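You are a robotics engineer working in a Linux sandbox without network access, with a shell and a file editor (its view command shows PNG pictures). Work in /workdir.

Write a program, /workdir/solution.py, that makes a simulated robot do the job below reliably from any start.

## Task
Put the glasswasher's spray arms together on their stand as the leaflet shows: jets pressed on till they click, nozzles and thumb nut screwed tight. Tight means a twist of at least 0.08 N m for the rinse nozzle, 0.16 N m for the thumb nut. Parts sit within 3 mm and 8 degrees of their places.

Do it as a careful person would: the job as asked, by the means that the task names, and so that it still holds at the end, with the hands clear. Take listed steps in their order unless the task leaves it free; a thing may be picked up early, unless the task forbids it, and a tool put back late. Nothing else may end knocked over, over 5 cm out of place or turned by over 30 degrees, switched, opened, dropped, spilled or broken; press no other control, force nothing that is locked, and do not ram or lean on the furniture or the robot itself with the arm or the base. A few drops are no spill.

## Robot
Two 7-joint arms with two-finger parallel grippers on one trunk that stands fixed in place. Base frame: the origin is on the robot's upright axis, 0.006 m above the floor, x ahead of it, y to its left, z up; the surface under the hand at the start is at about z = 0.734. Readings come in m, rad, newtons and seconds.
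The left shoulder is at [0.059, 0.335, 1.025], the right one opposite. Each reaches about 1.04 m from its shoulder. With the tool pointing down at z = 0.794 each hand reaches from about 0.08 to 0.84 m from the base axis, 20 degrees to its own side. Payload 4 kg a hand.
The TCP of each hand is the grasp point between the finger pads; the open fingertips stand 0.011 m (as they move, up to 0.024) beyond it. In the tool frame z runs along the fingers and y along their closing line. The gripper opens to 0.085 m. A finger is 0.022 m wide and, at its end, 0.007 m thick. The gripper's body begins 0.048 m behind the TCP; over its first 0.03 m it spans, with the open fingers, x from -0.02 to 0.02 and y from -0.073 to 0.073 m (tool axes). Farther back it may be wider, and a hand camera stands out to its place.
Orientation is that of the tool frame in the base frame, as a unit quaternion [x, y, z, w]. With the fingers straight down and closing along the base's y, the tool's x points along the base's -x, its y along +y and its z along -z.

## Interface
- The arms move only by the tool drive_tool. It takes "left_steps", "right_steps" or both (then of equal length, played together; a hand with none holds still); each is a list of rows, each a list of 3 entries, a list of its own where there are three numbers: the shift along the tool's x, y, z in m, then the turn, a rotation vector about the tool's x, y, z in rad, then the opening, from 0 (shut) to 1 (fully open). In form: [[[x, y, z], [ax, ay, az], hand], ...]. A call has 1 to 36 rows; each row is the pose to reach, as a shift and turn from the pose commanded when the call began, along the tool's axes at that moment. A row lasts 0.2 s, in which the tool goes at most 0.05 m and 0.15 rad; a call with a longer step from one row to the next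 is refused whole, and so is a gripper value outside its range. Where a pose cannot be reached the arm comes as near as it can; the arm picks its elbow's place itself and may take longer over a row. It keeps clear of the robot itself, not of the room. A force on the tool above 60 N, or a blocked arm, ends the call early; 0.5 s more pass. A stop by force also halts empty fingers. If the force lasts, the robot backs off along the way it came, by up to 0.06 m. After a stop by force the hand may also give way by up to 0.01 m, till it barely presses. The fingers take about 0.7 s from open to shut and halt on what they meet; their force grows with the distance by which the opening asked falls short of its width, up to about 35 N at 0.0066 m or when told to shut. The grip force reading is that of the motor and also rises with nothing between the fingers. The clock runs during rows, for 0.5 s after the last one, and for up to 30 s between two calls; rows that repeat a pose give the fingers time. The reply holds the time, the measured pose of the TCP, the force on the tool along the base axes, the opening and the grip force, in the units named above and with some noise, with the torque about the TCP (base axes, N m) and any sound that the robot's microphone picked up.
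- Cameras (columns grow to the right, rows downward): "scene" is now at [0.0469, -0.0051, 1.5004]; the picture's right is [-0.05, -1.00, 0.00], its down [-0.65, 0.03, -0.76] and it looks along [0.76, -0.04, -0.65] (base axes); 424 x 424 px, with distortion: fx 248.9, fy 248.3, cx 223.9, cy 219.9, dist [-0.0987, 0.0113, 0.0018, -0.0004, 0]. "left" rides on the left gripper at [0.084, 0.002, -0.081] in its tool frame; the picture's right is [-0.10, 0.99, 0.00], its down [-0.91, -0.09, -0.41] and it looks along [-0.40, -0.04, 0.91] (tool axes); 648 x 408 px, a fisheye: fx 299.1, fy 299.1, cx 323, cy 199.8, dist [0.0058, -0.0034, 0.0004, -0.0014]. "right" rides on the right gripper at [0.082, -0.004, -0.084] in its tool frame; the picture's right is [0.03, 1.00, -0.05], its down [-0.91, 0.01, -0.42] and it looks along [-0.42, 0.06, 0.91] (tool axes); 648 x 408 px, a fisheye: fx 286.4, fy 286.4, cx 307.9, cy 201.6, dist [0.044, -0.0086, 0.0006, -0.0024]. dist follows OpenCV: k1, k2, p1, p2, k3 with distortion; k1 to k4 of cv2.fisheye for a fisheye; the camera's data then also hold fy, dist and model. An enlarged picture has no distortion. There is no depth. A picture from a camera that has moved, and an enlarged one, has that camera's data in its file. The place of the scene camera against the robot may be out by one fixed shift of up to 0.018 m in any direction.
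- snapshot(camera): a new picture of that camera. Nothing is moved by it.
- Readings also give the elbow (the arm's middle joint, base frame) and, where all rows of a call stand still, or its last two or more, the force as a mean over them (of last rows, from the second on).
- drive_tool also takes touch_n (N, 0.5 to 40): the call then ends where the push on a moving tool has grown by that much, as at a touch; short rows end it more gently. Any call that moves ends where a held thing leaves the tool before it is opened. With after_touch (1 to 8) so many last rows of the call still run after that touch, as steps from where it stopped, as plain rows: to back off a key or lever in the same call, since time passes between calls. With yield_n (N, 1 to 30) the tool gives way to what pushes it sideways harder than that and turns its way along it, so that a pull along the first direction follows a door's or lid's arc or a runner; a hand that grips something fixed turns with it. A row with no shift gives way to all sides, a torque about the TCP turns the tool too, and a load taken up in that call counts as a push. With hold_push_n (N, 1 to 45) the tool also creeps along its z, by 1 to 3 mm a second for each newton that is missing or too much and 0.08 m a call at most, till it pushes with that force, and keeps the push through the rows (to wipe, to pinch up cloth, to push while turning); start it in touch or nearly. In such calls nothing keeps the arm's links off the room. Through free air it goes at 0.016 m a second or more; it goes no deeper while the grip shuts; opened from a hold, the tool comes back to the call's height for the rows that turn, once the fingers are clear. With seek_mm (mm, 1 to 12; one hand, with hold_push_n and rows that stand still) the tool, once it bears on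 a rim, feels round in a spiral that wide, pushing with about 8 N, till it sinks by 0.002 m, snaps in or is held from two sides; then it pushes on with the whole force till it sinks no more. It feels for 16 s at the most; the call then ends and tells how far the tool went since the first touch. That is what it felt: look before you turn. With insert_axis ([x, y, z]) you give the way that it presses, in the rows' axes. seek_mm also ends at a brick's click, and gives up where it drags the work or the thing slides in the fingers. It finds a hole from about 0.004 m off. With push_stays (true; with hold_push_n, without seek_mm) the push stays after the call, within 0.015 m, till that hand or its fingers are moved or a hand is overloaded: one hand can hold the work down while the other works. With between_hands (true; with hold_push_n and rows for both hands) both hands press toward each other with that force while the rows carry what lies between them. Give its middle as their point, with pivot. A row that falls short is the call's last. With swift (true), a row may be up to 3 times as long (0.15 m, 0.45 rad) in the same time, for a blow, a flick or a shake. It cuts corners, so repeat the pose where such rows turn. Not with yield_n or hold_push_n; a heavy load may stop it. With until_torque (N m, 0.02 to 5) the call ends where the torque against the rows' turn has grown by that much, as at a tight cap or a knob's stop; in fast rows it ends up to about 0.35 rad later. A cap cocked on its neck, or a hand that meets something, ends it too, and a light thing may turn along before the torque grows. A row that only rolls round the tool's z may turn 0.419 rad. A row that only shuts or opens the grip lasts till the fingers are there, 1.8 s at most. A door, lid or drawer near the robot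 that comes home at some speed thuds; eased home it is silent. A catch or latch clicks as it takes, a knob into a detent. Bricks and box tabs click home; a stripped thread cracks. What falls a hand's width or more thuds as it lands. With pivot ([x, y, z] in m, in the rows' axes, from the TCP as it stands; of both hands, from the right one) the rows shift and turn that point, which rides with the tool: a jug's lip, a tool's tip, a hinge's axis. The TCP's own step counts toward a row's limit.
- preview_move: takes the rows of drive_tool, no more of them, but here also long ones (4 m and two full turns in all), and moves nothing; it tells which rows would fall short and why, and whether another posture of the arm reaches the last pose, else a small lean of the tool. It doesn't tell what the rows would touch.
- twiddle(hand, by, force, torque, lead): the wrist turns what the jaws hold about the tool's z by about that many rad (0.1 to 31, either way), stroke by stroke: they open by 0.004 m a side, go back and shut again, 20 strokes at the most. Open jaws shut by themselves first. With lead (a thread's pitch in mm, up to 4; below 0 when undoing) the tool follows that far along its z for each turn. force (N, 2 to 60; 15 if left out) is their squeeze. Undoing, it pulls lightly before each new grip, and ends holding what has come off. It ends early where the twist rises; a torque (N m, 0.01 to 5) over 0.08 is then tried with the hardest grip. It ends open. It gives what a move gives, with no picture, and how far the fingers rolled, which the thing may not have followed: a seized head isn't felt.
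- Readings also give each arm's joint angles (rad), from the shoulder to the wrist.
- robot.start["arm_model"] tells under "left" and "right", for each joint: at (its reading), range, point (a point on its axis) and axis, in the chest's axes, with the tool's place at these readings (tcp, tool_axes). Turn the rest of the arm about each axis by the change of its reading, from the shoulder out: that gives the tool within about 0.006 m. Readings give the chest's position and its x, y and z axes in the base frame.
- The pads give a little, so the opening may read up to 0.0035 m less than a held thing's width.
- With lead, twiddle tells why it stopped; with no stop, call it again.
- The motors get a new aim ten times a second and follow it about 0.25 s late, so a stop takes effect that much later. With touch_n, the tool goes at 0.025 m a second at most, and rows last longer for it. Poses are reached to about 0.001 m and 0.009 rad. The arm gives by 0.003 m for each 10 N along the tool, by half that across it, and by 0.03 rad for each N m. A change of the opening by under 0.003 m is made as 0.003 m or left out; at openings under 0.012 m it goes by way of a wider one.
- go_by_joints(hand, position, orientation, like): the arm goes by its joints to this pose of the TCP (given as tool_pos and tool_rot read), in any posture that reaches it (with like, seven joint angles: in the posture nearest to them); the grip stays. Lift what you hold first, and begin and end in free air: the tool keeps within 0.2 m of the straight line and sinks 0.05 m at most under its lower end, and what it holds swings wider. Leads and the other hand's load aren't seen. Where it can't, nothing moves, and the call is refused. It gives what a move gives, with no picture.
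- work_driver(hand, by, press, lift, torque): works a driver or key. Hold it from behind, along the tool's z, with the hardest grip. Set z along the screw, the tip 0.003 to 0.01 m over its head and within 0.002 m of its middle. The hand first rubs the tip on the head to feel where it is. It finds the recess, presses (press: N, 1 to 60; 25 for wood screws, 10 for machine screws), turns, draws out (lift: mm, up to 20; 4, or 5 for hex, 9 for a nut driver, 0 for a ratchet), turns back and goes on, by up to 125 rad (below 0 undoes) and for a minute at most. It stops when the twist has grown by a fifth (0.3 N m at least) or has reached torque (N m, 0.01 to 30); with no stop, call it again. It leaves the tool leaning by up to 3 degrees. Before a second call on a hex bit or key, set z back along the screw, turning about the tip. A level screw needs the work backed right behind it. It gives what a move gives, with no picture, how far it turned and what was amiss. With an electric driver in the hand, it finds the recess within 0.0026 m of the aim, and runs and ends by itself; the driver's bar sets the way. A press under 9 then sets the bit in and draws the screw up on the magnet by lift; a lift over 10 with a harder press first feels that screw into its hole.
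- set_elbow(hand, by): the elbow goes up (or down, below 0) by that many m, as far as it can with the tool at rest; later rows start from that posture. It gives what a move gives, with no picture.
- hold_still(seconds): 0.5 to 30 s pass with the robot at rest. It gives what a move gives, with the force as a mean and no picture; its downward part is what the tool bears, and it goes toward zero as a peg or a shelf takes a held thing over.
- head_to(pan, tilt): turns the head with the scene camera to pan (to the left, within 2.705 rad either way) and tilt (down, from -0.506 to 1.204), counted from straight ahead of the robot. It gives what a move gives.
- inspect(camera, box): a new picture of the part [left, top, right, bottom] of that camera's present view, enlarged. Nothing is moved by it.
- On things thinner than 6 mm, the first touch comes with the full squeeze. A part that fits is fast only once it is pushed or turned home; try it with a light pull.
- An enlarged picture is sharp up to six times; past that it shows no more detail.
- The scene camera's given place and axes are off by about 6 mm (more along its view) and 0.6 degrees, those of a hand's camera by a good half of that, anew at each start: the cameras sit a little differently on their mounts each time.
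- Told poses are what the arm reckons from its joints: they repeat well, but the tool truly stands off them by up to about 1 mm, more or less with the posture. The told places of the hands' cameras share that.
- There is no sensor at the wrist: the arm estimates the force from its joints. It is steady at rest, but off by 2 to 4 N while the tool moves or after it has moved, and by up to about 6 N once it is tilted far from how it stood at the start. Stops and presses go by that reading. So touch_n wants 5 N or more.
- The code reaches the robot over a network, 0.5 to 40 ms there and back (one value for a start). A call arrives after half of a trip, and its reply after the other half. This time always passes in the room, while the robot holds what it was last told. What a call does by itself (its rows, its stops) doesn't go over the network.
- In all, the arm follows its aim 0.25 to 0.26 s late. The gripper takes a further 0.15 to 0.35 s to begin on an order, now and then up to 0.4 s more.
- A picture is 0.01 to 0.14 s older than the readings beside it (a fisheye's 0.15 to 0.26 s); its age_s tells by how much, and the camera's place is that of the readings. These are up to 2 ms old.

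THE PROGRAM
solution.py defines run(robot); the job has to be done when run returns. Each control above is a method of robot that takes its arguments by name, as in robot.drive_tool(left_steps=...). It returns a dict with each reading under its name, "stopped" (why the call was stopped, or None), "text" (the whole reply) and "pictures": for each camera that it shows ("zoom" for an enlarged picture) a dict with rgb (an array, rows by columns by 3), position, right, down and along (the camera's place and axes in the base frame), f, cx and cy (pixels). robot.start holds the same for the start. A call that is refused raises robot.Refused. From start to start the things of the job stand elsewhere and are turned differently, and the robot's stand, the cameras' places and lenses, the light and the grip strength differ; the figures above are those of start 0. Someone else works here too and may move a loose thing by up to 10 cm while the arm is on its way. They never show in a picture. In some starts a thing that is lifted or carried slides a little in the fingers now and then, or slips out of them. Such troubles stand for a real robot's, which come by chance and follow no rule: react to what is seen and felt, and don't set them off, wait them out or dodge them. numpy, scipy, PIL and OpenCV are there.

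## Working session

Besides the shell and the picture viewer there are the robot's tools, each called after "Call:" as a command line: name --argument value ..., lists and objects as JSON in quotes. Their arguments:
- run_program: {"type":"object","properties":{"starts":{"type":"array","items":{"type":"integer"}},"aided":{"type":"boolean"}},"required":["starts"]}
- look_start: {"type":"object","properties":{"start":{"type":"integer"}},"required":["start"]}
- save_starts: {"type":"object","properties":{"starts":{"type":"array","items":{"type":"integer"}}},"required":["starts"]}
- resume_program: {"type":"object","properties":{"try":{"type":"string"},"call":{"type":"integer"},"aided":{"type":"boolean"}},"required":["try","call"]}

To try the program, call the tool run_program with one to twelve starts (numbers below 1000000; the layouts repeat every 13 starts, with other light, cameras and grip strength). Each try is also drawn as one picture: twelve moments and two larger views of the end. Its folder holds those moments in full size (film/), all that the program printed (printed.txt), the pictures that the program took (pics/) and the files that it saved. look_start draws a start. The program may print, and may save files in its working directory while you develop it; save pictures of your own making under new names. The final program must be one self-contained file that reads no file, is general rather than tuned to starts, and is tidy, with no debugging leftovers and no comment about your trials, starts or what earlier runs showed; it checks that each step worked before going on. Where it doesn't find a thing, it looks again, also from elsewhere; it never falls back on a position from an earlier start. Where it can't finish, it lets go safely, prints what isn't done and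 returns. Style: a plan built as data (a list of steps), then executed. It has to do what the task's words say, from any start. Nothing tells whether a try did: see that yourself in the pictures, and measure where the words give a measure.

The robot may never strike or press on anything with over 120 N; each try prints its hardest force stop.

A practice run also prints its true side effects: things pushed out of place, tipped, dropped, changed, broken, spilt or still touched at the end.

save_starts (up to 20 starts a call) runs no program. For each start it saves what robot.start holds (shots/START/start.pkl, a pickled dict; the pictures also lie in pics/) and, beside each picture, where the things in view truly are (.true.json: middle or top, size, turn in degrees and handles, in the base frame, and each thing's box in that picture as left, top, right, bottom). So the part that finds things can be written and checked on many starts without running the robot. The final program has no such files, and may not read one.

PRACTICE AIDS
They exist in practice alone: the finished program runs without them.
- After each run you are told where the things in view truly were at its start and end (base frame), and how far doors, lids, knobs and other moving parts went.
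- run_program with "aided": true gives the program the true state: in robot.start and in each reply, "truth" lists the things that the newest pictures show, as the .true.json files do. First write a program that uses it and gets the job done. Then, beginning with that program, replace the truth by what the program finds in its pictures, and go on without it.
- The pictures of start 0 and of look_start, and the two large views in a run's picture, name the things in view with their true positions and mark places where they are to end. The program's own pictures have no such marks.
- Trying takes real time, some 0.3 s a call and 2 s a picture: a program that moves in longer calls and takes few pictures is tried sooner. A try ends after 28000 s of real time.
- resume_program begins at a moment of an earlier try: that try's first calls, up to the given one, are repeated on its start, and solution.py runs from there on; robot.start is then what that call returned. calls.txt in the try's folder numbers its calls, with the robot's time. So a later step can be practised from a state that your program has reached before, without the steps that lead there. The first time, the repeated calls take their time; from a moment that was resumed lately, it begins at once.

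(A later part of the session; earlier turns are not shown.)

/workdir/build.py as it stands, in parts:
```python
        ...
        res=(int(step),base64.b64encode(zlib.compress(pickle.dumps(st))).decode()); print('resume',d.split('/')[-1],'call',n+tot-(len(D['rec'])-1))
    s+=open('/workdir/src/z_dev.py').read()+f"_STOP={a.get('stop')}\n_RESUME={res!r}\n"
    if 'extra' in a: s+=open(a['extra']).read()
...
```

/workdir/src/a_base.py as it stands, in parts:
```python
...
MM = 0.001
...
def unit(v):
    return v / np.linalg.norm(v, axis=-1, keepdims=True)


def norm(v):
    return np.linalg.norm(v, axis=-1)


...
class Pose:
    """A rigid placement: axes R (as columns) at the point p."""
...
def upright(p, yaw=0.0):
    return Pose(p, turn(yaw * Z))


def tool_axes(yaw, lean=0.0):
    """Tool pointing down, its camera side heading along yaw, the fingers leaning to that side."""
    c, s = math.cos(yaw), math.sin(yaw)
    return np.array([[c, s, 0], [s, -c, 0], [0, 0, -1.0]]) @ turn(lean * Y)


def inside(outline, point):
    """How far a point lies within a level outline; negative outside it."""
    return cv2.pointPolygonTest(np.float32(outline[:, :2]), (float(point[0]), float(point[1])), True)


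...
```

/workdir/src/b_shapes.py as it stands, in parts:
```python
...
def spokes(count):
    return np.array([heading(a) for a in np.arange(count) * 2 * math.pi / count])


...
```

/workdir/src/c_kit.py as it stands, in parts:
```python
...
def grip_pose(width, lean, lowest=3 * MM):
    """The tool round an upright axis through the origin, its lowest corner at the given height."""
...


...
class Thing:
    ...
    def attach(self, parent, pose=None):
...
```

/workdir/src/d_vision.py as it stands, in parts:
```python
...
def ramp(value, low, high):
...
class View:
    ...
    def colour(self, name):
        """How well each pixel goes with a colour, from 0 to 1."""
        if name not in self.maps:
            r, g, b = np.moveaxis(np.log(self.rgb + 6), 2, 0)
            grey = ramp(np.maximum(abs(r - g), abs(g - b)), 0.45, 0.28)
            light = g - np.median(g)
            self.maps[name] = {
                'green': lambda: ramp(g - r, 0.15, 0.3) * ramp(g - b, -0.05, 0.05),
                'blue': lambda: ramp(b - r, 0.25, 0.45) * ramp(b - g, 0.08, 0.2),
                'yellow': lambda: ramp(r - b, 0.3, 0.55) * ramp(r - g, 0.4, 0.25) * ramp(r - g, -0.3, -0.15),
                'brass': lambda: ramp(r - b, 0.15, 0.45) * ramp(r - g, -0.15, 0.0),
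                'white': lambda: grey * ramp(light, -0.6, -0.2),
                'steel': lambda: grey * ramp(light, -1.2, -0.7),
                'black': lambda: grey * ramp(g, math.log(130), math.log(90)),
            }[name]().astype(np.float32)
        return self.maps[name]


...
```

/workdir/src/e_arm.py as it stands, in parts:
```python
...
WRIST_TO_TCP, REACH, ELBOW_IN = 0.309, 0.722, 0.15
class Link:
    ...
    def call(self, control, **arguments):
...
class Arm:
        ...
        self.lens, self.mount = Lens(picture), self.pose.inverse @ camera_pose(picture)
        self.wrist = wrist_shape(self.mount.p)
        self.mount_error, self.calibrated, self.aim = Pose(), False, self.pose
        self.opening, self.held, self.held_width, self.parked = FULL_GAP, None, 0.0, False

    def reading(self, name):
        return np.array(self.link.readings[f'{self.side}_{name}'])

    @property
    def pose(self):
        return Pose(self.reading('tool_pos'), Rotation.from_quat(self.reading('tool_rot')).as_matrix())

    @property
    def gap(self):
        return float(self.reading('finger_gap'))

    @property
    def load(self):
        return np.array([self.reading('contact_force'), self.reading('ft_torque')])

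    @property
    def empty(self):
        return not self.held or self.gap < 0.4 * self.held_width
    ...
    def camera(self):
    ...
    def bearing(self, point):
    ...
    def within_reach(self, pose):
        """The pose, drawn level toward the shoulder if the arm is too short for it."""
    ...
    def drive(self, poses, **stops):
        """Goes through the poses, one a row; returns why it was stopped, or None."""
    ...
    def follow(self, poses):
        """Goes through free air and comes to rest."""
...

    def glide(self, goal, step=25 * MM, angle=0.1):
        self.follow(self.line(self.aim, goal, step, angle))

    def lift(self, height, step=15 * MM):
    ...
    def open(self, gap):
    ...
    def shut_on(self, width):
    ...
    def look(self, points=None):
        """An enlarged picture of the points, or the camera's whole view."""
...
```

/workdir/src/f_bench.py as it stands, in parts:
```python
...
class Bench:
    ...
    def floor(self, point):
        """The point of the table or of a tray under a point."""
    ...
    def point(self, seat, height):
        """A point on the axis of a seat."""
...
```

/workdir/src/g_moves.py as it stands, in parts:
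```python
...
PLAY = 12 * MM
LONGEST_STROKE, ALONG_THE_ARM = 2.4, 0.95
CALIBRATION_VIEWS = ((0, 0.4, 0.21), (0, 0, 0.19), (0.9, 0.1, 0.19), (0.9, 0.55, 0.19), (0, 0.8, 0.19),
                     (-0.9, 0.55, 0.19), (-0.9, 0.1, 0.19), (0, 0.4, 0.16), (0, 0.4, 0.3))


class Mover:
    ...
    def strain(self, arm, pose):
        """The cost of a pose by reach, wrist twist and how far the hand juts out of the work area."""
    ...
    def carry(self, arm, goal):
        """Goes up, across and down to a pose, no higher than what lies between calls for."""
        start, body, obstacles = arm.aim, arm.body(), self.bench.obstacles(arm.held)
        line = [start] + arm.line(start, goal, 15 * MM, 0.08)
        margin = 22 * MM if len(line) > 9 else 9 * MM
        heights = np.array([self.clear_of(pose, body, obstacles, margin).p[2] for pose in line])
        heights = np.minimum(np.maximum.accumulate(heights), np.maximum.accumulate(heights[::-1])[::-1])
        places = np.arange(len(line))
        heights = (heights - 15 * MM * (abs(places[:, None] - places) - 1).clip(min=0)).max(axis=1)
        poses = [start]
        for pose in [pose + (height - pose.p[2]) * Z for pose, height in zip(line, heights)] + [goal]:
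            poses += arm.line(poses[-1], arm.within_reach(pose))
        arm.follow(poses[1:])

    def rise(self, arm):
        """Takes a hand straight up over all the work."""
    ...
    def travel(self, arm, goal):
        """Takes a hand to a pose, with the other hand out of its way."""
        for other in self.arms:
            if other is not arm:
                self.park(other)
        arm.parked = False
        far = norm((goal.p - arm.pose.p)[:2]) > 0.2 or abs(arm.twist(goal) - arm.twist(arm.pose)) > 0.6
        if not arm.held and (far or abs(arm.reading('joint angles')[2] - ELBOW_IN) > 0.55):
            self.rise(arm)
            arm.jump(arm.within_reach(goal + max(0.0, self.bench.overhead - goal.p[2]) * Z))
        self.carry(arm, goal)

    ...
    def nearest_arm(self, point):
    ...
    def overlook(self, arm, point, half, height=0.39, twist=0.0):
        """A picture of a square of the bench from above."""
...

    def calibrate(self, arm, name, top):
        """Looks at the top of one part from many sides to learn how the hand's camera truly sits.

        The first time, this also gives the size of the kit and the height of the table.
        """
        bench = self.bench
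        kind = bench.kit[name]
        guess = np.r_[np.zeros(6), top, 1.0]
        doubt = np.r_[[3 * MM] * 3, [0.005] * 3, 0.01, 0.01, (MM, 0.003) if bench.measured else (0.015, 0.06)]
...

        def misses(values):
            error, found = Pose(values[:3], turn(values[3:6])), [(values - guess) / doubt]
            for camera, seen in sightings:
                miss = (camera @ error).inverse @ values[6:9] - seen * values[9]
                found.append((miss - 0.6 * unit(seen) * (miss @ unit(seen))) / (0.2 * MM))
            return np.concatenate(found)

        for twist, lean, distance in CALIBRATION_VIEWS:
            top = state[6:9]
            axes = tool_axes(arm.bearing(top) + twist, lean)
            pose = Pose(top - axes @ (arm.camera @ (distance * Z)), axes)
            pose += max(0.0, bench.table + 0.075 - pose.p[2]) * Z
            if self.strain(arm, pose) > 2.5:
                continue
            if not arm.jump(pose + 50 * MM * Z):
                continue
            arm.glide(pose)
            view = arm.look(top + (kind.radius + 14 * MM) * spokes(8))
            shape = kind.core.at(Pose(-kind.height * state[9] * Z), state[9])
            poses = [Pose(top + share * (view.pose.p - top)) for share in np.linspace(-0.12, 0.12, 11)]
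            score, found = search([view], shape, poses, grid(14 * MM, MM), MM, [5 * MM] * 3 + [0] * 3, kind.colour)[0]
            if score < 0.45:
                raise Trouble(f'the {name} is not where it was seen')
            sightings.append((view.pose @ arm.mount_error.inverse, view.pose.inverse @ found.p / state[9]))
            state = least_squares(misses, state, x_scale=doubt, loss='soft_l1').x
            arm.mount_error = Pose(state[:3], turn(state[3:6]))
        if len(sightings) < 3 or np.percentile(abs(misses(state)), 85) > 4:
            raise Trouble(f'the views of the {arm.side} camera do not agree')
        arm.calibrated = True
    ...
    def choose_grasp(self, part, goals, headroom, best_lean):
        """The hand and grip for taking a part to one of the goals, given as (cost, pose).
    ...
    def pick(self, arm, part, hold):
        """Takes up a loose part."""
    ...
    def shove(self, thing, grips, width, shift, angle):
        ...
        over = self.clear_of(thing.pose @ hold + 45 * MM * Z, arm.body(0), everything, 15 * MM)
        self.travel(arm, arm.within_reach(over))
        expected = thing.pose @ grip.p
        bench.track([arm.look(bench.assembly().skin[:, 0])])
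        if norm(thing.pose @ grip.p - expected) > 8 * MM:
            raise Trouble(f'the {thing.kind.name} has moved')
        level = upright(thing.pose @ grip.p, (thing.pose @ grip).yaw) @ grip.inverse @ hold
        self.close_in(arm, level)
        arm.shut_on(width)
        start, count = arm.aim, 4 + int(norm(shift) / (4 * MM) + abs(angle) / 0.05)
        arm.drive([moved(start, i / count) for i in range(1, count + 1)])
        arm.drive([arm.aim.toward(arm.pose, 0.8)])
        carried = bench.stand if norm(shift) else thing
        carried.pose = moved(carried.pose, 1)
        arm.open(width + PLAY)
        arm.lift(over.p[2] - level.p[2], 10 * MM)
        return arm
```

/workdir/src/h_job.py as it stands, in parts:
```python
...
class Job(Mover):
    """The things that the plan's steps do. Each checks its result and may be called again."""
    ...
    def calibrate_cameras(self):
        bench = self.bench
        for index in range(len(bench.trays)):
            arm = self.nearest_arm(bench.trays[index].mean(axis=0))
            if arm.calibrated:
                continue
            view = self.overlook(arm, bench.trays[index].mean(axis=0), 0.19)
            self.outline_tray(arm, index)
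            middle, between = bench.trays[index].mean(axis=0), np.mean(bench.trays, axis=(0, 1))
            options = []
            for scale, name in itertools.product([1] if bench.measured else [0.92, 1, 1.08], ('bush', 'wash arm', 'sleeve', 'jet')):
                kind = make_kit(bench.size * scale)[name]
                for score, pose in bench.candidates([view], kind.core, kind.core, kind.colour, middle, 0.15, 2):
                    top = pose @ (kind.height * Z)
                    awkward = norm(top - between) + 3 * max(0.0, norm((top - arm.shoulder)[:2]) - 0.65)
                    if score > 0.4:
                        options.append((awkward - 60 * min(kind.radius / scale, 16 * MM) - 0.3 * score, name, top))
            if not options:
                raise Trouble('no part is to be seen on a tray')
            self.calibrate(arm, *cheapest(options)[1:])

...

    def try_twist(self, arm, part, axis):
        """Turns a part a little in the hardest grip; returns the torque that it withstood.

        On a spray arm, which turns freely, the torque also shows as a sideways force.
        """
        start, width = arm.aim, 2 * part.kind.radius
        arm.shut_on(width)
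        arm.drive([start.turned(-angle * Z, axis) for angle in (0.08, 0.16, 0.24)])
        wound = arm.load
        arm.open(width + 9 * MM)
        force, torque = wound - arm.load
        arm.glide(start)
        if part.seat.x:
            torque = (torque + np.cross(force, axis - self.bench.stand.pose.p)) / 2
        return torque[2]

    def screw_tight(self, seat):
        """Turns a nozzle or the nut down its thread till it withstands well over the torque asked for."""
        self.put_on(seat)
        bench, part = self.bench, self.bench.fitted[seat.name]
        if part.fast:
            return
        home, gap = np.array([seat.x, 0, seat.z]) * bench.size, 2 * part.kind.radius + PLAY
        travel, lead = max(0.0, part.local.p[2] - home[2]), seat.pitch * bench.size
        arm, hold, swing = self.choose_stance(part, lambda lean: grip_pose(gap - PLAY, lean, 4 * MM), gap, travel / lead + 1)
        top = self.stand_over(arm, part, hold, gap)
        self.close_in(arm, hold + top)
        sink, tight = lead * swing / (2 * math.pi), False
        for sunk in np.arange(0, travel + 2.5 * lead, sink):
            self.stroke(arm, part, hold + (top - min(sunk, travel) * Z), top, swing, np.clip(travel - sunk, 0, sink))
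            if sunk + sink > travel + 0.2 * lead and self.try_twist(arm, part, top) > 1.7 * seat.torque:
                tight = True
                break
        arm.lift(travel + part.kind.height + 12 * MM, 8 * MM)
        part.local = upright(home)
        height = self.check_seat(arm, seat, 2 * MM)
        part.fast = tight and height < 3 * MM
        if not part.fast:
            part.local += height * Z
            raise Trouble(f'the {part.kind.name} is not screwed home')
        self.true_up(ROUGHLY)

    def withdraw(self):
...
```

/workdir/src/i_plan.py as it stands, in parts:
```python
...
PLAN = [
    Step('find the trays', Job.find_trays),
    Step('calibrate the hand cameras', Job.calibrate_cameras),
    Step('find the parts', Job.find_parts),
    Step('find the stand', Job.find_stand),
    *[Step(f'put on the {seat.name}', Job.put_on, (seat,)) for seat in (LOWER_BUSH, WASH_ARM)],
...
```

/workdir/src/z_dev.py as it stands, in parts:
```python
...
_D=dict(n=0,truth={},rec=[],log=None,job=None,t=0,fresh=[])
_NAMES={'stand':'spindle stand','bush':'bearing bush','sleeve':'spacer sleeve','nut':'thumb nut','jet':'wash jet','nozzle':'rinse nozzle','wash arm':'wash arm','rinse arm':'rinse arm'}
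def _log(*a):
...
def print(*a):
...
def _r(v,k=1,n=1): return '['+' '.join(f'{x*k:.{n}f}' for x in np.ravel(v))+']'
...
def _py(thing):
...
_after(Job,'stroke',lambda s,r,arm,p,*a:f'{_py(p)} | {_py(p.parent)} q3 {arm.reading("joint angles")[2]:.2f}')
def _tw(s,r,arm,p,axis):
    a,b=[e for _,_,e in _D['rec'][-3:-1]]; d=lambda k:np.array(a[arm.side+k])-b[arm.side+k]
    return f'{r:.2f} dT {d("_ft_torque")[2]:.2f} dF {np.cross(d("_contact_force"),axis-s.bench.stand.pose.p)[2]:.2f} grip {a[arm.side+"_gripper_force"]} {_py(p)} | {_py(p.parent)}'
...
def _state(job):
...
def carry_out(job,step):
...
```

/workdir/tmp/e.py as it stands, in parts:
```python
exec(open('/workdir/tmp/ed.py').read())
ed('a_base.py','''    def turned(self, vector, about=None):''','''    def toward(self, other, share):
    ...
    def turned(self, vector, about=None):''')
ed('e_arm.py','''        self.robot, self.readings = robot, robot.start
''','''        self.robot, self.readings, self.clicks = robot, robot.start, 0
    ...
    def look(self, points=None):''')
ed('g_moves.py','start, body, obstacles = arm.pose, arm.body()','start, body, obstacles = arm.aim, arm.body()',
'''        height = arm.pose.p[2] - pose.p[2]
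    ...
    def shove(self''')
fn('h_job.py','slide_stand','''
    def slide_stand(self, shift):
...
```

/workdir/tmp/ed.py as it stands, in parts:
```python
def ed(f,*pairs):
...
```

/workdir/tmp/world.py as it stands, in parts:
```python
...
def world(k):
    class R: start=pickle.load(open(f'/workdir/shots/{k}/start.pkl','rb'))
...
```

```bash
cd /workdir && cat > tmp/e1.py <<'E'
exec(open('/workdir/tmp/ed.py').read())
ed('d_vision.py',"ramp(g - r, 0.15, 0.3) * ramp(g - b, -0.05, 0.05)","ramp(g - r, 0.14, 0.26) * ramp(g - b, -0.24, -0.12)",
"ramp(b - r, 0.25, 0.45) * ramp(b - g, 0.08, 0.2)","ramp(b - r, 0.1, 0.25) * ramp(b - g, 0.02, 0.14)")
ed('e_arm.py','''    def glide(self, goal''','''    def follow_tucked(self, poses):
        """Goes in stages and raises the elbow between them, for it swings out as the hand turns."""
        while poses:
            turned = [abs(self.twist(pose) - self.twist(self.aim)) > 0.4 for pose in poses[:-1]] + [True]
            count = turned.index(True) + 1
            self.follow(poses[:count])
            poses = poses[count:]
            if poses and not -0.1 < self.elbow < 0.9:
                self.link.call('set_elbow', hand=self.side, by=0.2)

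    def glide(self, goal''','''    @property
    def load(self):''','''    @property
    def elbow(self):
        """How far the elbow is swung inward."""
        return self.reading('joint angles')[2]

    @property
    def load(self):''')
ed('g_moves.py',"        arm.follow(poses[1:])","        arm.follow_tucked(poses[1:])","abs(arm.reading('joint angles')[2] - ELBOW_IN) > 0.55","not -0.3 < arm.elbow < 0.7",
'''CALIBRATION_VIEWS = ((0, 0.4, 0.21), (0, 0, 0.19), (0.9, 0.1, 0.19), (0.9, 0.55, 0.19), (0, 0.8, 0.19),
                     (-0.9, 0.55, 0.19), (-0.9, 0.1, 0.19), (0, 0.4, 0.16), (0, 0.4, 0.3))
''','',
'''    def calibrate(self, arm, name, top):''','''    def ways_to_look(self, arm, point):
        """The easy poses of a hand, reckoned from a point, in which its camera faces that point."""
        ways = [tool_axes(arm.bearing(point) + twist, lean)
                for twist, lean in itertools.product((0, 0.5, -0.5, 1, -1, 1.4, -1.4), (0.4, 0.2, 0.55, 0, 0.8, -0.2))
                if lean * abs(math.sin(twist)) < 0.47]
        poses = [Pose(-axes @ (arm.camera @ (0.195 * Z)), axes) for axes in ways]
        return [pose for pose in poses if self.strain(arm, pose + point) < 2.5]

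    def calibrate(self, arm, name, top):''',
'''        for twist, lean, distance in CALIBRATION_VIEWS:
            top = state[6:9]
            axes = tool_axes(arm.bearing(top) + twist, lean)
            pose = Pose(top - axes @ (arm.camera @ (distance * Z)), axes)
            pose += max(0.0, bench.table + 0.075 - pose.p[2]) * Z
            if self.strain(arm, pose) > 2.5:
                continue
''','''        ways = self.ways_to_look(arm, top)
        chosen = [ways[0] @ Pose(back * arm.camera.R[:, 2]) for back in (-0.1, 0.02)]
        for _ in range(6):
            chosen.append(max(ways, key=lambda way: min(np.linalg.norm(way.R - other.R) for other in chosen)))
        for way in chosen[:2] + sorted(chosen[2:], key=lambda way: arm.twist(way + top)):
            top = state[6:9]
            pose = arm.within_reach(way + top)
''',"[5 * MM] * 3 + [0] * 3, kind.colour)[0]","[5 * MM] * 3 + [0] * 3)[0]")
ed('h_job.py','''                    awkward = norm(top - between) + 3 * max(0.0, norm((top - arm.shoulder)[:2]) - 0.65)
                    if score > 0.4:
                        options.append((awkward - 60 * min(kind.radius / scale, 16 * MM) - 0.3 * score, name, top))
''','''                    sights = [way.R @ arm.camera.R[:, 2] for way in self.ways_to_look(arm, top)]
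                    if score > 0.4 and sights:
                        worth = 4 * norm(np.std(sights, axis=0)) + 40 * min(kind.radius / scale, 16 * MM) + score
                        options.append((norm(top - between) - worth, name, top))
''',
"    def try_twist(self, arm, part, axis):","    def try_twist(self, arm, part, axis, swing):",
'''        arm.shut_on(width)
        arm.drive([start.turned(-angle * Z, axis) for angle in (0.08, 0.16, 0.24)])
''','''        to_middle = [start.turned(-angle * Z, axis) for angle in np.arange(0, swing / 2, 0.13)]
        arm.follow(to_middle)
        arm.shut_on(width)
        arm.drive([to_middle[-1].turned(-angle * Z, axis) for angle in (0.08, 0.16, 0.24)])
''',"        arm.glide(start)\n        if part.seat.x","        arm.follow(to_middle[::-1])\n        if part.seat.x","self.try_twist(arm, part, top)","self.try_twist(arm, part, top, swing)")
ed('z_dev.py',"def _tw(s,r,arm,p,axis):","def _tw(s,r,arm,p,axis,*a):")
E
python3 tmp/e1.py; cat > tmp/t.py <<'E'
exec(open('/workdir/tmp/world.py').read())
for k in (0,1,7,9,10,21):
    job=world(k); b=job.bench
    for arm in job.arms:
        if arm.calibrated:
            o=[]
            for p in b.loose:
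                if p.kind.name in ('bush','sleeve','wash arm'):
                    s=[w.R@arm.camera.R[:,2] for w in job.ways_to_look(arm,p.pose@(p.kind.height*Z))]
                    if s: o.append(f'{p.kind.name} {len(s)} {norm(np.std(s,axis=0)):.2f}')
            print(k,arm.side,o)
E
python3 tmp/t.py
cat > tmp/x.py <<'E'
def _run(robot):
    job=Job(robot); b=job.bench
    for st in PLAN[:4]:
        if not carry_out(job,st): return
    rng=np.random.default_rng(int(b.size*1e9)); rev={v:k for k,v in _NAMES.items()}
    for part in sorted(b.loose,key=lambda p:p.pose.p[1]):
        if not part.kind.round: continue
        try:
            arm,part.pose,hold,_=job.choose_grasp(part,[(0,upright(part.pose.p+.1*Z,y)) for y in np.arange(0,6.28,.3)],.05,rng.uniform(0,.5))
            job.pick(arm,part,hold)
        except Trouble as e:
            _log('X',e); arm.held=None; arm.open(.05); job.rise(arm); continue
        h=rng.choice([.04,.09,.15]); tray=min(b.trays,key=lambda t:norm(t.mean(0)-part.pose.p)); mode=rng.choice([0,1]) if part.kind.name!='nut' else 1
        try:
            arm.lift(h-.02)
            if mode: arm.glide(arm.aim.turned(.8*arm.aim.R[:,1]))
            d=unit((tray.mean(0)-part.pose.p)*[1,1,0]); arm.held=None; arm.opening=hold.width+6*MM
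            arm.drive([arm.aim+i*6*MM*d for i in range(1,6)])
        except Trouble as e: _log('X',e); arm.held=None
        part.attach(None,upright(b.floor(part.pose.p))); arm.look()
        _log('X drop',part.kind.name,h,mode,_py(part),_r(part.pose.p,1000,0))
    for tray in b.trays:
        arm=job.nearest_arm(tray.mean(0)); job.overlook(arm,tray.mean(0),.2); _log('X over',_D['n'])
        for t in list(_D['fresh']):
            if t['name'] in rev and t.get('tilt',0)>20 and inside(tray,t['centre'])>-.03:
                p=np.array(t['centre']); k=b.kit[rev[t['name']]]
                job.travel(arm,arm.within_reach(upright(b.floor(p),arm.bearing(p))@grip_pose(.02,.2)+.045*Z)); arm.open(2*k.radius+PLAY); arm.look(p+(k.radius+14*MM)*spokes(8)); _log('X close',_D['n'],t)
    job.withdraw(); _D.setdefault('states',{})[4]=(_D['n'],_state(job))
E
./build.py extra=tmp/x.py
```

```text
0 right ['bush 33 0.34', 'wash arm 1 0.00', 'sleeve 28 0.29', 'bush 29 0.34']
0 left ['bush 9 0.18', 'wash arm 19 0.28', 'sleeve 1 0.00', 'bush 7 0.17']
1 right ['bush 31 0.32', 'wash arm 6 0.16', 'sleeve 29 0.30', 'bush 29 0.32']
1 left ['bush 9 0.17', 'wash arm 23 0.35', 'sleeve 3 0.11', 'bush 6 0.14']
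7 right ['bush 34 0.36', 'wash arm 6 0.15', 'sleeve 28 0.28', 'bush 31 0.37']
7 left ['bush 9 0.19', 'wash arm 28 0.33', 'sleeve 3 0.17', 'bush 4 0.17']
9 right ['bush 20 0.36', 'wash arm 13 0.19', 'sleeve 31 0.32', 'bush 19 0.37']
10 right ['bush 22 0.41', 'wash arm 9 0.17', 'sleeve 34 0.36', 'bush 33 0.37']
21 right ['bush 26 0.40', 'wash arm 11 0.15', 'sleeve 33 0.37', 'bush 31 0.38']
1860 lines
```

Call:
run_program --starts '[1,7,2,4,10,5]' --aided true

```text
start 1: the program ran to its end; ended at 367 s after 214 calls; force stops 0; side effects: spray nozzle was dropped, not set down; picture: runs/029_start1/film.png
truly, at the start (base frame, m): spindle stand middle [0.724, -0.079, 0.812], turned -85.0 degrees; bearing bush middle [0.556, -0.307, 0.759], turned 52.0 degrees; wash arm middle [0.679, 0.3, 0.765], turned 169.0 degrees; spacer sleeve middle [0.727, -0.329, 0.767], turned -76.0 degrees; rinse arm middle [0.694, -0.472, 0.763], turned -172.0 degrees; bearing bush middle [0.554, -0.382, 0.759], turned -163.0 degrees; wash jet middle [0.763, 0.207, 0.761], turned -121.0 degrees; wash jet middle [0.671, -0.36, 0.761], turned -62.0 degrees; wash jet middle [0.648, 0.17, 0.761], turned 170.0 degrees; wash jet middle [0.758, 0.141, 0.761], turned 121.0 degrees; rinse nozzle middle [0.658, -0.294, 0.762], turned -162.0 degrees; rinse nozzle middle [0.633, 0.232, 0.762], turned -63.0 degrees; thumb nut middle [0.717, -0.388, 0.762], turned -127.0 degrees; parts tray middle [0.694, 0.234, 0.756], turned -94.0 degrees; parts tray middle [0.68, -0.388, 0.756], turned -84.0 degrees
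truly, at the end (base frame, m): spindle stand middle [0.724, -0.079, 0.812], turned -85.0 degrees; bearing bush middle [0.559, -0.31, 0.759], turned 58.0 degrees; wash arm middle [0.679, 0.3, 0.765], turned 169.0 degrees; spacer sleeve middle [0.671, -0.352, 0.764], turned 168.0 degrees; rinse arm middle [0.694, -0.472, 0.763], turned -172.0 degrees; bearing bush middle [0.562, -0.382, 0.759], turned -169.0 degrees; wash jet middle [0.805, 0.256, 0.761], turned -13.0 degrees; wash jet middle [0.68, -0.389, 0.761], turned -82.0 degrees; wash jet middle [0.58, 0.156, 0.761], turned 25.0 degrees; wash jet middle [0.809, 0.17, 0.761], turned 125.0 degrees; rinse nozzle middle [0.66, -0.305, 0.762], turned -173.0 degrees; rinse nozzle middle [0.691, 0.253, 0.762], turned -166.0 degrees; thumb nut middle [0.64, -0.417, 0.762], turned -128.0 degrees; parts tray middle [0.68, -0.388, 0.756], turned -84.0 degrees

start 7: the program ran to its end; ended at 344 s after 192 calls; force stops 0; side effects: spray nut was dropped, not set down; picture: runs/029_start7/film.png
truly, at the start (base frame, m): spindle stand middle [0.725, -0.052, 0.813], turned -127.0 degrees; bearing bush middle [0.593, -0.318, 0.752], turned 69.0 degrees; wash arm middle [0.654, 0.292, 0.759], turned 14.0 degrees; spacer sleeve middle [0.749, -0.329, 0.761], turned 24.0 degrees; rinse arm middle [0.706, -0.442, 0.756], turned -170.0 degrees; bearing bush middle [0.613, -0.408, 0.752], turned 134.0 degrees; wash jet middle [0.751, 0.182, 0.754], turned -77.0 degrees; wash jet middle [0.637, 0.196, 0.754], turned 175.0 degrees; wash jet middle [0.67, 0.144, 0.754], turned -168.0 degrees; wash jet middle [0.752, 0.136, 0.754], turned 82.0 degrees; rinse nozzle middle [0.657, -0.314, 0.756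], turned -36.0 degrees; rinse nozzle middle [0.673, -0.393, 0.756], turned -6.0 degrees; thumb nut middle [0.755, -0.387, 0.755], turned -107.0 degrees; parts tray middle [0.711, -0.389, 0.748], turned -87.0 degrees; parts tray middle [0.684, 0.206, 0.748], turned -71.0 degrees
truly, at the end (base frame, m): spindle stand middle [0.725, -0.052, 0.813], turned -127.0 degrees; bearing bush middle [0.627, -0.334, 0.752], turned 126.0 degrees; wash arm middle [0.654, 0.292, 0.759], turned 14.0 degrees; spacer sleeve middle [0.832, -0.369, 0.761], turned 22.0 degrees; rinse arm middle [0.706, -0.442, 0.756], turned -170.0 degrees; bearing bush middle [0.647, -0.41, 0.752], turned 166.0 degrees; wash jet middle [0.751, 0.182, 0.754], turned -77.0 degrees; wash jet middle [0.637, 0.196, 0.754], turned 175.0 degrees; wash jet middle [0.671, 0.149, 0.754], turned -97.0 degrees; wash jet middle [0.76, 0.134, 0.754], turned 50.0 degrees; rinse nozzle middle [0.571, -0.357, 0.756], turned -140.0 degrees; rinse nozzle middle [0.674, -0.393, 0.756], turned -6.0 degrees; thumb nut middle [0.754, -0.396, 0.755], turned -104.0 degrees

start 2: the program ran to its end; ended at 381 s after 217 calls; force stops 0; side effects: spray spacer was dropped, not set down; picture: runs/029_start2/film.png
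truly, at the start (base frame, m): spindle stand middle [0.699, -0.029, 0.809], turned -96.0 degrees; bearing bush middle [0.786, -0.261, 0.751], turned 75.0 degrees; wash arm middle [0.677, 0.295, 0.758], turned -180.0 degrees; spacer sleeve middle [0.78, -0.196, 0.759], turned 161.0 degrees; rinse arm middle [0.757, -0.384, 0.755], turned -162.0 degrees; bearing bush middle [0.644, -0.327, 0.751], turned 173.0 degrees; wash jet middle [0.732, 0.211, 0.753], turned -114.0 degrees; wash jet middle [0.664, 0.201, 0.753], turned -167.0 degrees; wash jet middle [0.658, 0.124, 0.753], turned 74.0 degrees; wash jet middle [0.755, 0.113, 0.753], turned -55.0 degrees; rinse nozzle middle [0.693, -0.198, 0.755], turned 6.0 degrees; rinse nozzle middle [0.719, -0.267, 0.755], turned 52.0 degrees; thumb nut middle [0.614, -0.203, 0.754], turned 109.0 degrees; parts tray middle [0.694, 0.22, 0.747], turned -94.0 degrees; parts tray middle [0.753, -0.29, 0.747], turned -79.0 degrees
truly, at the end (base frame, m): spindle stand middle [0.699, -0.029, 0.809], turned -96.0 degrees; bearing bush middle [0.804, -0.271, 0.751], turned 86.0 degrees; wash arm middle [0.677, 0.295, 0.758], turned -180.0 degrees; spacer sleeve middle [0.763, -0.177, 0.756], turned -75.0 degrees; rinse arm middle [0.757, -0.384, 0.755], turned -162.0 degrees; bearing bush middle [0.676, -0.328, 0.751], turned 172.0 degrees; wash jet middle [0.725, 0.229, 0.753], turned -25.0 degrees; wash jet middle [0.688, 0.208, 0.753], turned 116.0 degrees; wash jet middle [0.629, 0.177, 0.753], turned 6.0 degrees; wash jet middle [0.791, 0.09, 0.753], turned 140.0 degrees; rinse nozzle middle [0.697, -0.204, 0.755], turned -2.0 degrees; rinse nozzle middle [0.742, -0.265, 0.755], turned 70.0 degrees; thumb nut middle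 [0.633, -0.233, 0.754], turned 130.0 degrees

start 4: the program ran to its end; ended at 226 s after 134 calls; force stops 0; side effects: spray nut on the floor; spray bush was dropped, not set down; picture: runs/029_start4/film.png
truly, at the start (base frame, m): spindle stand middle [0.687, -0.054, 0.795], turned -105.0 degrees; bearing bush middle [0.606, -0.309, 0.741], turned -108.0 degrees; wash arm middle [0.651, 0.363, 0.747], turned 168.0 degrees; spacer sleeve middle [0.782, -0.233, 0.748], turned -94.0 degrees; rinse arm middle [0.696, -0.418, 0.745], turned -172.0 degrees; bearing bush middle [0.79, -0.322, 0.741], turned 117.0 degrees; wash jet middle [0.729, 0.288, 0.743], turned 176.0 degrees; wash jet middle [0.644, 0.277, 0.743], turned -27.0 degrees; wash jet middle [0.704, -0.23, 0.743], turned 47.0 degrees; wash jet middle [0.651, 0.243, 0.743], turned 158.0 degrees; rinse nozzle middle [0.702, -0.318, 0.744], turned -124.0 degrees; rinse nozzle middle [0.755, 0.237, 0.744], turned -82.0 degrees; thumb nut middle [0.596, -0.231, 0.744], turned -4.0 degrees; parts tray middle [0.672, 0.312, 0.737], turned -81.0 degrees; parts tray middle [0.719, -0.333, 0.737], turned -92.0 degrees
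truly, at the end (base frame, m): spindle stand middle [0.687, -0.054, 0.795], turned -105.0 degrees; bearing bush middle [0.613, -0.307, 0.741], turned -95.0 degrees; wash arm middle [0.651, 0.363, 0.747], turned 168.0 degrees; spacer sleeve middle [0.571, -0.265, 0.745], turned 13.0 degrees; rinse arm middle [0.696, -0.418, 0.745], turned -172.0 degrees; bearing bush middle [0.788, -0.299, 0.741], turned -142.0 degrees; wash jet middle [0.729, 0.288, 0.743], turned 176.0 degrees; wash jet middle [0.644, 0.277, 0.743], turned -27.0 degrees; wash jet middle [0.704, -0.23, 0.743], turned 47.0 degrees; wash jet middle [0.651, 0.243, 0.743], turned 158.0 degrees; rinse nozzle middle [0.723, -0.323, 0.744], turned -124.0 degrees; rinse nozzle middle [0.755, 0.237, 0.744], turned -82.0 degrees; thumb nut middle [-0.01, 0.373, 0.006], turned 47.0 degrees; parts tray middle [0.719, -0.333, 0.737], turned -92.0 degrees; parts tray middle [0.672, 0.312, 0.737], turned -81.0 degrees; glasswasher arm set leaflet middle [1.058, -0.196, 0.863], turned -77.0 degrees
CRASH

start 10: the program ran to its end; ended at 328 s after 182 calls; force stops 0; side effects: spray nozzle was dropped, not set down; picture: runs/029_start10/film.png
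truly, at the start (base frame, m): spindle stand middle [0.606, -0.483, 0.811], turned -96.0 degrees; bearing bush middle [0.306, -0.553, 0.755], turned 7.0 degrees; wash arm middle [0.854, -0.155, 0.761], turned 166.0 degrees; spacer sleeve middle [0.48, -0.628, 0.763], turned -60.0 degrees; rinse arm middle [0.327, -0.739, 0.759], turned 153.0 degrees; bearing bush middle [0.445, -0.697, 0.755], turned 103.0 degrees; wash jet middle [0.726, -0.238, 0.757], turned -38.0 degrees; wash jet middle [0.75, -0.185, 0.757], turned -94.0 degrees; wash jet middle [0.347, -0.657, 0.757], turned 39.0 degrees; wash jet middle [0.385, -0.593, 0.757], turned 41.0 degrees; rinse nozzle middle [0.82, -0.276, 0.758], turned -92.0 degrees; rinse nozzle middle [0.869, -0.226, 0.758], turned 95.0 degrees; thumb nut middle [0.302, -0.613, 0.758], turned -35.0 degrees; parts tray middle [0.381, -0.679, 0.751], turned -122.0 degrees
truly, at the end (base frame, m): spindle stand middle [0.606, -0.483, 0.811], turned -96.0 degrees; bearing bush middle [0.304, -0.563, 0.755], turned 16.0 degrees; wash arm middle [0.854, -0.155, 0.761], turned 166.0 degrees; spacer sleeve middle [0.537, -0.689, 0.76], turned -28.0 degrees; rinse arm middle [0.327, -0.739, 0.759], turned 153.0 degrees; bearing bush middle [0.477, -0.675, 0.755], turned -162.0 degrees; wash jet middle [0.755, -0.213, 0.757], turned 6.0 degrees; wash jet middle [0.75, -0.185, 0.757], turned -94.0 degrees; wash jet middle [0.303, -0.694, 0.757], turned 172.0 degrees; wash jet middle [0.518, -0.634, 0.757], turned 61.0 degrees; rinse nozzle middle [0.848, -0.239, 0.758], turned 7.0 degrees; rinse nozzle middle [0.88, -0.218, 0.758], turned 87.0 degrees; thumb nut middle [0.36, -0.655, 0.758], turned -49.0 degrees; parts tray middle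 [0.381, -0.679, 0.751], turned -122.0 degrees

start 5: the program ran to its end; ended at 368 s after 214 calls; force stops 0; side effects: spray nozzle was dropped, not set down; picture: runs/029_start5/film.png
truly, at the start (base frame, m): spindle stand middle [0.715, 0.01, 0.815], turned -116.0 degrees; bearing bush middle [0.744, -0.304, 0.76], turned -177.0 degrees; wash arm middle [0.693, 0.401, 0.766], turned -179.0 degrees; spacer sleeve middle [0.743, -0.249, 0.768], turned -36.0 degrees; rinse arm middle [0.671, -0.402, 0.764], turned 179.0 degrees; bearing bush middle [0.593, -0.321, 0.76], turned 163.0 degrees; wash jet middle [0.766, 0.305, 0.762], turned -108.0 degrees; wash jet middle [0.668, 0.269, 0.762], turned 126.0 degrees; wash jet middle [0.648, 0.228, 0.762], turned 131.0 degrees; wash jet middle [0.661, -0.328, 0.762], turned 23.0 degrees; rinse nozzle middle [0.681, -0.227, 0.764], turned -7.0 degrees; rinse nozzle middle [0.758, 0.2, 0.764], turned -11.0 degrees; thumb nut middle [0.57, -0.215, 0.763], turned -39.0 degrees; parts tray middle [0.692, -0.314, 0.757], turned -92.0 degrees
truly, at the end (base frame, m): spindle stand middle [0.715, 0.01, 0.815], turned -116.0 degrees; bearing bush middle [0.796, -0.381, 0.768], turned 73.0 degrees; wash arm middle [0.693, 0.401, 0.766], turned -179.0 degrees; spacer sleeve middle [0.743, -0.249, 0.768], turned -36.0 degrees; rinse arm middle [0.671, -0.402, 0.764], turned 179.0 degrees; bearing bush middle [0.701, -0.321, 0.767], turned -23.0 degrees; wash jet middle [0.756, 0.307, 0.762], turned -104.0 degrees; wash jet middle [0.673, 0.274, 0.762], turned 120.0 degrees; wash jet middle [0.688, 0.237, 0.762], turned 97.0 degrees; wash jet middle [0.72, -0.308, 0.762], turned -169.0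 degrees; rinse nozzle middle [0.718, -0.273, 0.763], turned 137.0 degrees; rinse nozzle middle [0.751, 0.209, 0.764], turned 18.0 degrees; thumb nut middle [0.715, -0.229, 0.763], turned -79.0 degrees; parts tray middle [0.692, -0.314, 0.757], turned -92.0 degrees
```

```bash
cd /workdir; for k in 1 7 2 4 10 5; do echo "-- $k $(tail -1 runs/029_start$k/log.txt)"; grep "^X\|!!\| calibrate [lr]\|Error" runs/029_start$k/log.txt | grep -v "X over" | sed "s/\[[^]]*\] yaw [-0-9.]* //; s/X drop //; s/ \[[-0-9 ]*\]$//; s/X close \([0-9]*\) {'name': '\([a-z ]*\)'.*'tilt': \([0-9]*\).*/C\1 \2 \3/" | cut -c1-110 | tr '\n' ';'; echo; done; grep -h -B1 "set_e" runs/029*/log.txt | head -8
```

```text
-- 1 == end (call 214, t 367, cpu 16, wall 293)
    calibrate left wash arm [0.0 0.4 -7.2] [0.12 -0.19 0.02] size 0.9226 table 0.7509;    calibrate right bush [2.2 -3.9 -6.5] [-0.09 0.16 -0.02] size 0.9226 table 0.7509;X the nut is not where it was seen;bush 0.04 0 tilt 0;jet 0.04 1 tilt 90;sleeve 0.04 0 tilt 90;bush 0.09 0 tilt 0;nozzle 0.15 0 tilt 0;jet 0.09 0 tilt 0;jet 0.04 1 tilt 0;jet 0.04 1 tilt 90;nozzle 0.09 1 tilt 90;C189 wash jet 180;C193 wash jet 90;C197 wash jet 90;C200 rinse nozzle 90;C209 spacer sleeve 90;C212 wash jet 90;
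-- 7 == end (call 192, t 344, cpu 16, wall 307)
    calibrate left wash arm [-3.1 2.0 9.4] [0.08 -0.13 0.05] size 1.0728 table 0.7407;    calibrate right bush [2.6 0.2 -2.1] [0.32 0.18 0.01] size 1.0728 table 0.7407;X the right arm was stopped: stopped in row 13 (right hand): the arm was blocked (upper arm on something outsi;X the jet is not where it was seen;bush 0.09 1 tilt 0;X the fingers shut to 0 mm on something 22 mm wide;nut 0.15 1 tilt 0;X the sleeve is not where it was seen;bush 0.15 1 tilt 0;X the right arm was stopped: stopped in row 6 (right hand): the arm was blocked (upper arm on something outsid;nozzle 0.04 1 tilt 25;jet 0.04 0 tilt 0;jet 0.04 1 tilt 90;C179 wash jet 90;C181 wash jet 90;C190 rinse nozzle 144;
-- 2 == end (call 217, t 381, cpu 17, wall 309)
    calibrate left wash arm [-0.5 0.6 -0.2] [0.18 -0.20 0.00] size 1.0246 table 0.7394;    calibrate right bush [0.3 -1.9 3.1] [0.23 -0.19 0.02] size 1.0246 table 0.7394;bush 0.15 1 tilt 0;nozzle 0.09 1 tilt 0;bush 0.15 1 tilt 0;nut 0.09 1 tilt 0;nozzle 0.04 0 tilt 0;sleeve 0.15 1 tilt 90;jet 0.09 1 tilt 91;jet 0.04 1 tilt 0;jet 0.04 0 tilt 90;jet 0.04 1 tilt 0;C202 wash jet 90;C204 wash jet 180;C206 wash jet 92;C215 spacer sleeve 90;
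-- 4 == end (call 134, t 226, cpu 14, wall 183)
    calibrate left wash arm [-5.7 4.7 10.1] [0.48 -0.03 -0.00] size 0.9437 table 0.7296;    calibrate right bush [-0.6 1.3 -4.7] [-0.26 -0.22 0.03] size 0.9437 table 0.7296;bush 0.04 0 tilt 180;nozzle 0.04 1 tilt 0;bush 0.15 0 tilt 0;X the right arm was stopped: stopped in row 5 (right hand): the arm was blocked; the commanded pose is now the;sleeve 0.09 1 tilt 19;nut 0.09 1 tilt 125;X the right arm was stopped: stopped in row 2 (right hand): the arm was blocked; the commanded pose is now the;
-- 10 == end (call 182, t 328, cpu 14, wall 269)
    calibrate right bush [2.5 -0.9 3.5] [0.32 -0.13 0.00] size 0.9832 table 0.7446;bush 0.04 1 tilt 47;jet 0.04 0 tilt 90;sleeve 0.04 0 tilt 90;X the nut is not where it was seen;jet 0.15 1 tilt 90;bush 0.15 0 tilt 0;nozzle 0.15 1 tilt 90;jet 0.15 1 tilt 90;nozzle 0.15 1 tilt 0;X the fingers met something on their way down;C159 spacer sleeve 90;C162 bearing bush 180;C165 wash jet 90;C169 wash jet 90;C177 wash jet 90;C180 rinse nozzle 90;
-- 5 == end (call 214, t 368, cpu 17, wall 298)
    calibrate right bush [4.2 0.4 -2.5] [-0.03 -0.32 0.02] size 0.9985 table 0.7492;    calibrate left wash arm [0.8 3.2 1.4] [0.04 -0.00 -0.03] size 0.9985 table 0.7492;jet 0.04 0 tilt 90;bush 0.09 1 tilt 151;bush 0.09 1 tilt 151;nozzle 0.04 1 tilt 90;nut 0.09 1 tilt 0;X the sleeve is not where it was seen;nozzle 0.15 0 tilt 0;jet 0.04 1 tilt 0;jet 0.04 0 tilt 0;jet 0.15 0 tilt 0;C195 bearing bush 90;C197 bearing bush 151;C200 wash jet 90;C203 rinse nozzle 90;C212 wash jet 90;
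```

```bash
cd /workdir && for k in 7 4; do grep -v "candidates\|search" runs/029_start$k/log.txt | grep -B4 "^ #.*blocked" | cut -c1-150; done; tail -8 runs/029_start4/log.txt | cut -c1-150; grep -h take_stock runs/029*/log.txt | cut -c1-330 | awk 'length>200'
```

```text
 #76 inspect [167, 0, 465, 298]
    find_stand stand err[1.1 0.5 0.2] yaw -1.3 tilt 0.0/0
    choose_grasp right lean 0.54 at [-8 0 29] twist 0.25->-0.48 stretch 0.303->0.340
 #77 go_by r n=0 t=141 p=[473.7 -514.5 960.7] F=[2 3 -1] gap=85.2 q3=0.11 q4=2.15 q7=0.9   
 #78 drive r n=14 t=144 p=[475.0 -514.7 837.9] F=[1 0 -1] gap=85.2 q3=-0.79 q4=2.29 q7=1.4   stopped in row 13 (right hand): the arm was blocked (uppe
--
 #143 drive r n=11 t=260 p=[654.8 -317.7 774.7] F=[1 -0 1] gap=34.0 q3=0.04 q4=1.54 q7=1.2 {'touch_n': 8}  
 #144 drive r n=2 t=262 p=[654.7 -317.8 774.8] F=[0 -0 0] gap=22.0 q3=0.04 q4=1.54 q7=1.2   
 #145 drive r n=4 t=263 p=[654.9 -318.1 793.9] F=[0 -0 -5] gap=22.0 q3=0.05 q4=1.53 q7=1.2   
 #146 drive r n=3 t=264 p=[654.9 -318.3 814.8] F=[0 -0 -4] gap=22.0 q3=0.06 q4=1.52 q7=1.2   
 #147 drive r n=9 t=266 p=[656.3 -308.6 817.9] F=[2 7 2] gap=22.0 q3=-0.61 q4=1.78 q7=1.9   stopped in row 6 (right hand): the arm was blocked (upper 
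 #115 drive r n=13 t=199 p=[780.8 -240.1 763.3] F=[1 -2 1] gap=36.0 q3=0.12 q4=0.69 q7=1.7 {'touch_n': 8}  
 #116 drive r n=2 t=200 p=[780.8 -240.1 763.2] F=[1 -2 1] gap=23.1 q3=0.12 q4=0.68 q7=1.7   
 #117 drive r n=4 t=202 p=[780.3 -239.8 782.7] F=[2 -2 2] gap=23.1 q3=0.12 q4=0.68 q7=1.7   
 #118 drive r n=6 t=204 p=[781.0 -240.4 852.8] F=[4 -2 0] gap=23.1 q3=0.12 q4=0.61 q7=1.6   
 #119 drive r n=9 t=205 p=[779.9 -238.7 853.2] F=[2 -1 2] gap=23.1 q3=-0.02 q4=0.68 q7=1.9   stopped in row 5 (right hand): the arm was blocked; the c
--
 #126 drive r n=2 t=216 p=[595.8 -233.5 761.0] F=[1 -1 -0] gap=32.4 q3=0.26 q4=1.55 q7=1.7   
 #127 drive r n=4 t=218 p=[596.1 -233.6 781.2] F=[-0 -1 -0] gap=32.4 q3=0.29 q4=1.54 q7=1.7   
 #128 drive r n=6 t=219 p=[595.6 -233.2 850.8] F=[1 -0 -0] gap=32.4 q3=0.32 q4=1.49 q7=1.6   
 #129 drive r n=9 t=222 p=[595.8 -233.9 851.1] F=[3 -1 2] gap=32.4 q3=-0.12 q4=1.57 q7=2.4   
 #130 drive r n=5 t=223 p=[607.2 -235.8 852.0] F=[1 -1 4] gap=38.1 q3=-0.10 q4=1.51 q7=2.4  {'heard': 'thud, thud'} stopped in row 5 (right hand): the
 #131 snapshot 
X drop nut 0.09 1 [376.0 -103.0 33.0] yaw 23.0 tilt 125 [610 -215 734]
    choose_grasp right lean 0.15 at [-2 0 29] twist -1.75->0.14 stretch 0.663->0.619
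 #132 drive r n=5 t=224 p=[606.0 -234.8 859.6] F=[3 -2 2] gap=38.1 q3=-0.10 q4=1.51 q7=2.3  {'heard': 'thud'} stopped in row 2 (right hand): the arm w
X the right arm was stopped: stopped in row 2 (right hand): the arm was blocked; the commanded pose is now the measured one
 #133 drive r n=2 t=226 p=[605.9 -234.8 859.5] F=[3 -1 3] gap=50.1 q3=-0.10 q4=1.51 q7=2.3   
 #134 drive r n=5 t=226 p=[605.9 -234.5 870.8] F=[2 -2 4] gap=50.1 q3=-0.10 q4=1.51 q7=2.3   stopped in row 2 (right hand): the arm was blocked; the c
  File "solution.py", line 761, in lift
    self.follow([self.within_reach(pose) for pose in self.line(self.aim, self.aim + height * Z, step)])
    ~~~~~~~~~~~^^^^^^^^^^^^^^^^^^^^^^^^^^^^^^^^^^^^^^^^^^^^^^^^^^^^^^^^^^^^^^^^^^^^^^^^^^^^^^^^^^^^^^^^
  File "solution.py", line 744, in follow
    raise Trouble(f'the {self.side} arm was stopped: {stopped}')
<run_path>.Trouble: the right arm was stopped: stopped in row 2 (right hand): the arm was blocked; the commanded pose is now the measured one

== end (call 134, t 226, cpu 14, wall 183)
    take_stock bush[1.4 -2.2 2.5] sleeve[-0.3 -1.6 1.6] bush[1.3 -2.0 2.6] jet[-0.2 -1.9 2.3] nut[-0.5 -1.1 2.0] rinse arm[0.0 -0.7 1.6] yaw 0.1 nozzle[0.3 -2.6 2.4] jet[0.8 -0.5 2.3] nozzle[0.4 -1.3 2.4] jet[0.6 -0.5 2.3] jet[0.8 -0.7 2.3] wash arm[0.6 -0.6 1.6] yaw 0.1
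    take_stock bush[0.2 -0.2 0.8] bush[0.3 0.0 0.8] sleeve[0.9 -0.1 0.2] jet[0.7 0.2 0.6] nut[0.5 0.3 0.1] jet[0.1 0.0 0.5] rinse arm[0.4 -0.2 -0.3] yaw -0.1 nozzle[0.1 0.1 0.6] nozzle[0.7 0.1 0.8] jet[0.2 0.0 0.6] jet[0.2 0.8 0.6] wash arm[0.4 0.6 -0.4] yaw -0.4
    take_stock sleeve[-0.4 0.4 -0.4] bush[-0.2 0.2 0.0] nozzle[-0.5 0.0 -1.0] bush[-0.2 -0.5 -0.0] nut[-0.4 0.1 -0.7] nozzle[-0.7 0.1 -1.0] rinse arm[0.2 -0.5 -0.1] yaw -0.2 jet[0.2 -0.4 -0.2] jet[0.2 -0.3 -0.3] jet[1.1 -0.7 -0.2] jet[0.6 -0.7 -0.3] wash arm[0.2 0.4 -1.4] yaw 0.2
    take_stock nozzle[0.2 0.8 -0.6] sleeve[-0.7 0.4 -0.2] bush[0.8 -0.3 -0.3] bush[-0.9 0.6 -0.3] jet[-0.4 1.1 -4.7] nut[-0.8 -0.7 -0.8] rinse arm[0.5 0.9 -0.3] yaw 0.2 nozzle[0.6 0.6 -0.7] jet[0.9 1.2 -0.8] jet[0.6 -0.1 -0.7] jet[0.7 1.2 -0.7] wash arm[1.2 1.0 -0.9] yaw -0.2
    take_stock nozzle[3.6 -3.7 -0.7] jet[1.4 -2.8 0.2] jet[2.9 -1.1 0.3] wash arm[2.4 1.0 -1.8] yaw -0.2 sleeve[-258.3 367.2 -3.8] jet[1.5 -1.4 0.2] bush[1.1 0.3 0.4] jet[0.5 0.5 0.4] bush[0.1 1.3 0.4] nut[-0.9 2.9 -0.1] rinse arm[-0.3 -0.7 -0.8] yaw -0.5 nozzle[1.5 1.8 -0.5]
    take_stock bush[1.1 -0.2 0.6] bush[0.8 0.2 0.6] sleeve[1.0 0.1 -0.2] nozzle[1.0 0.3 -0.3] nut[1.5 0.9 0.3] nozzle[0.6 -0.5 -0.2] rinse arm[1.4 -0.4 0.3] yaw 0.1 jet[-166.8 -658.9 -3.6] jet[-187.3 -660.1 -3.6]
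    take_stock bush[1.1 -0.2 0.6] bush[0.8 0.2 0.6] sleeve[1.0 0.1 -0.2] nozzle[1.0 0.3 -0.3] nut[1.5 0.9 0.3] nozzle[0.6 -0.5 -0.2] rinse arm[1.4 -0.4 0.3] yaw 0.1 jet[-166.8 -658.9 -3.6] jet[-187.3 -660.1 -3.6] jet[0.6 0.1 0.4] jet[0.8 0.4 0.5] wash arm[0.4 0.1 0.0] yaw 0.1
```

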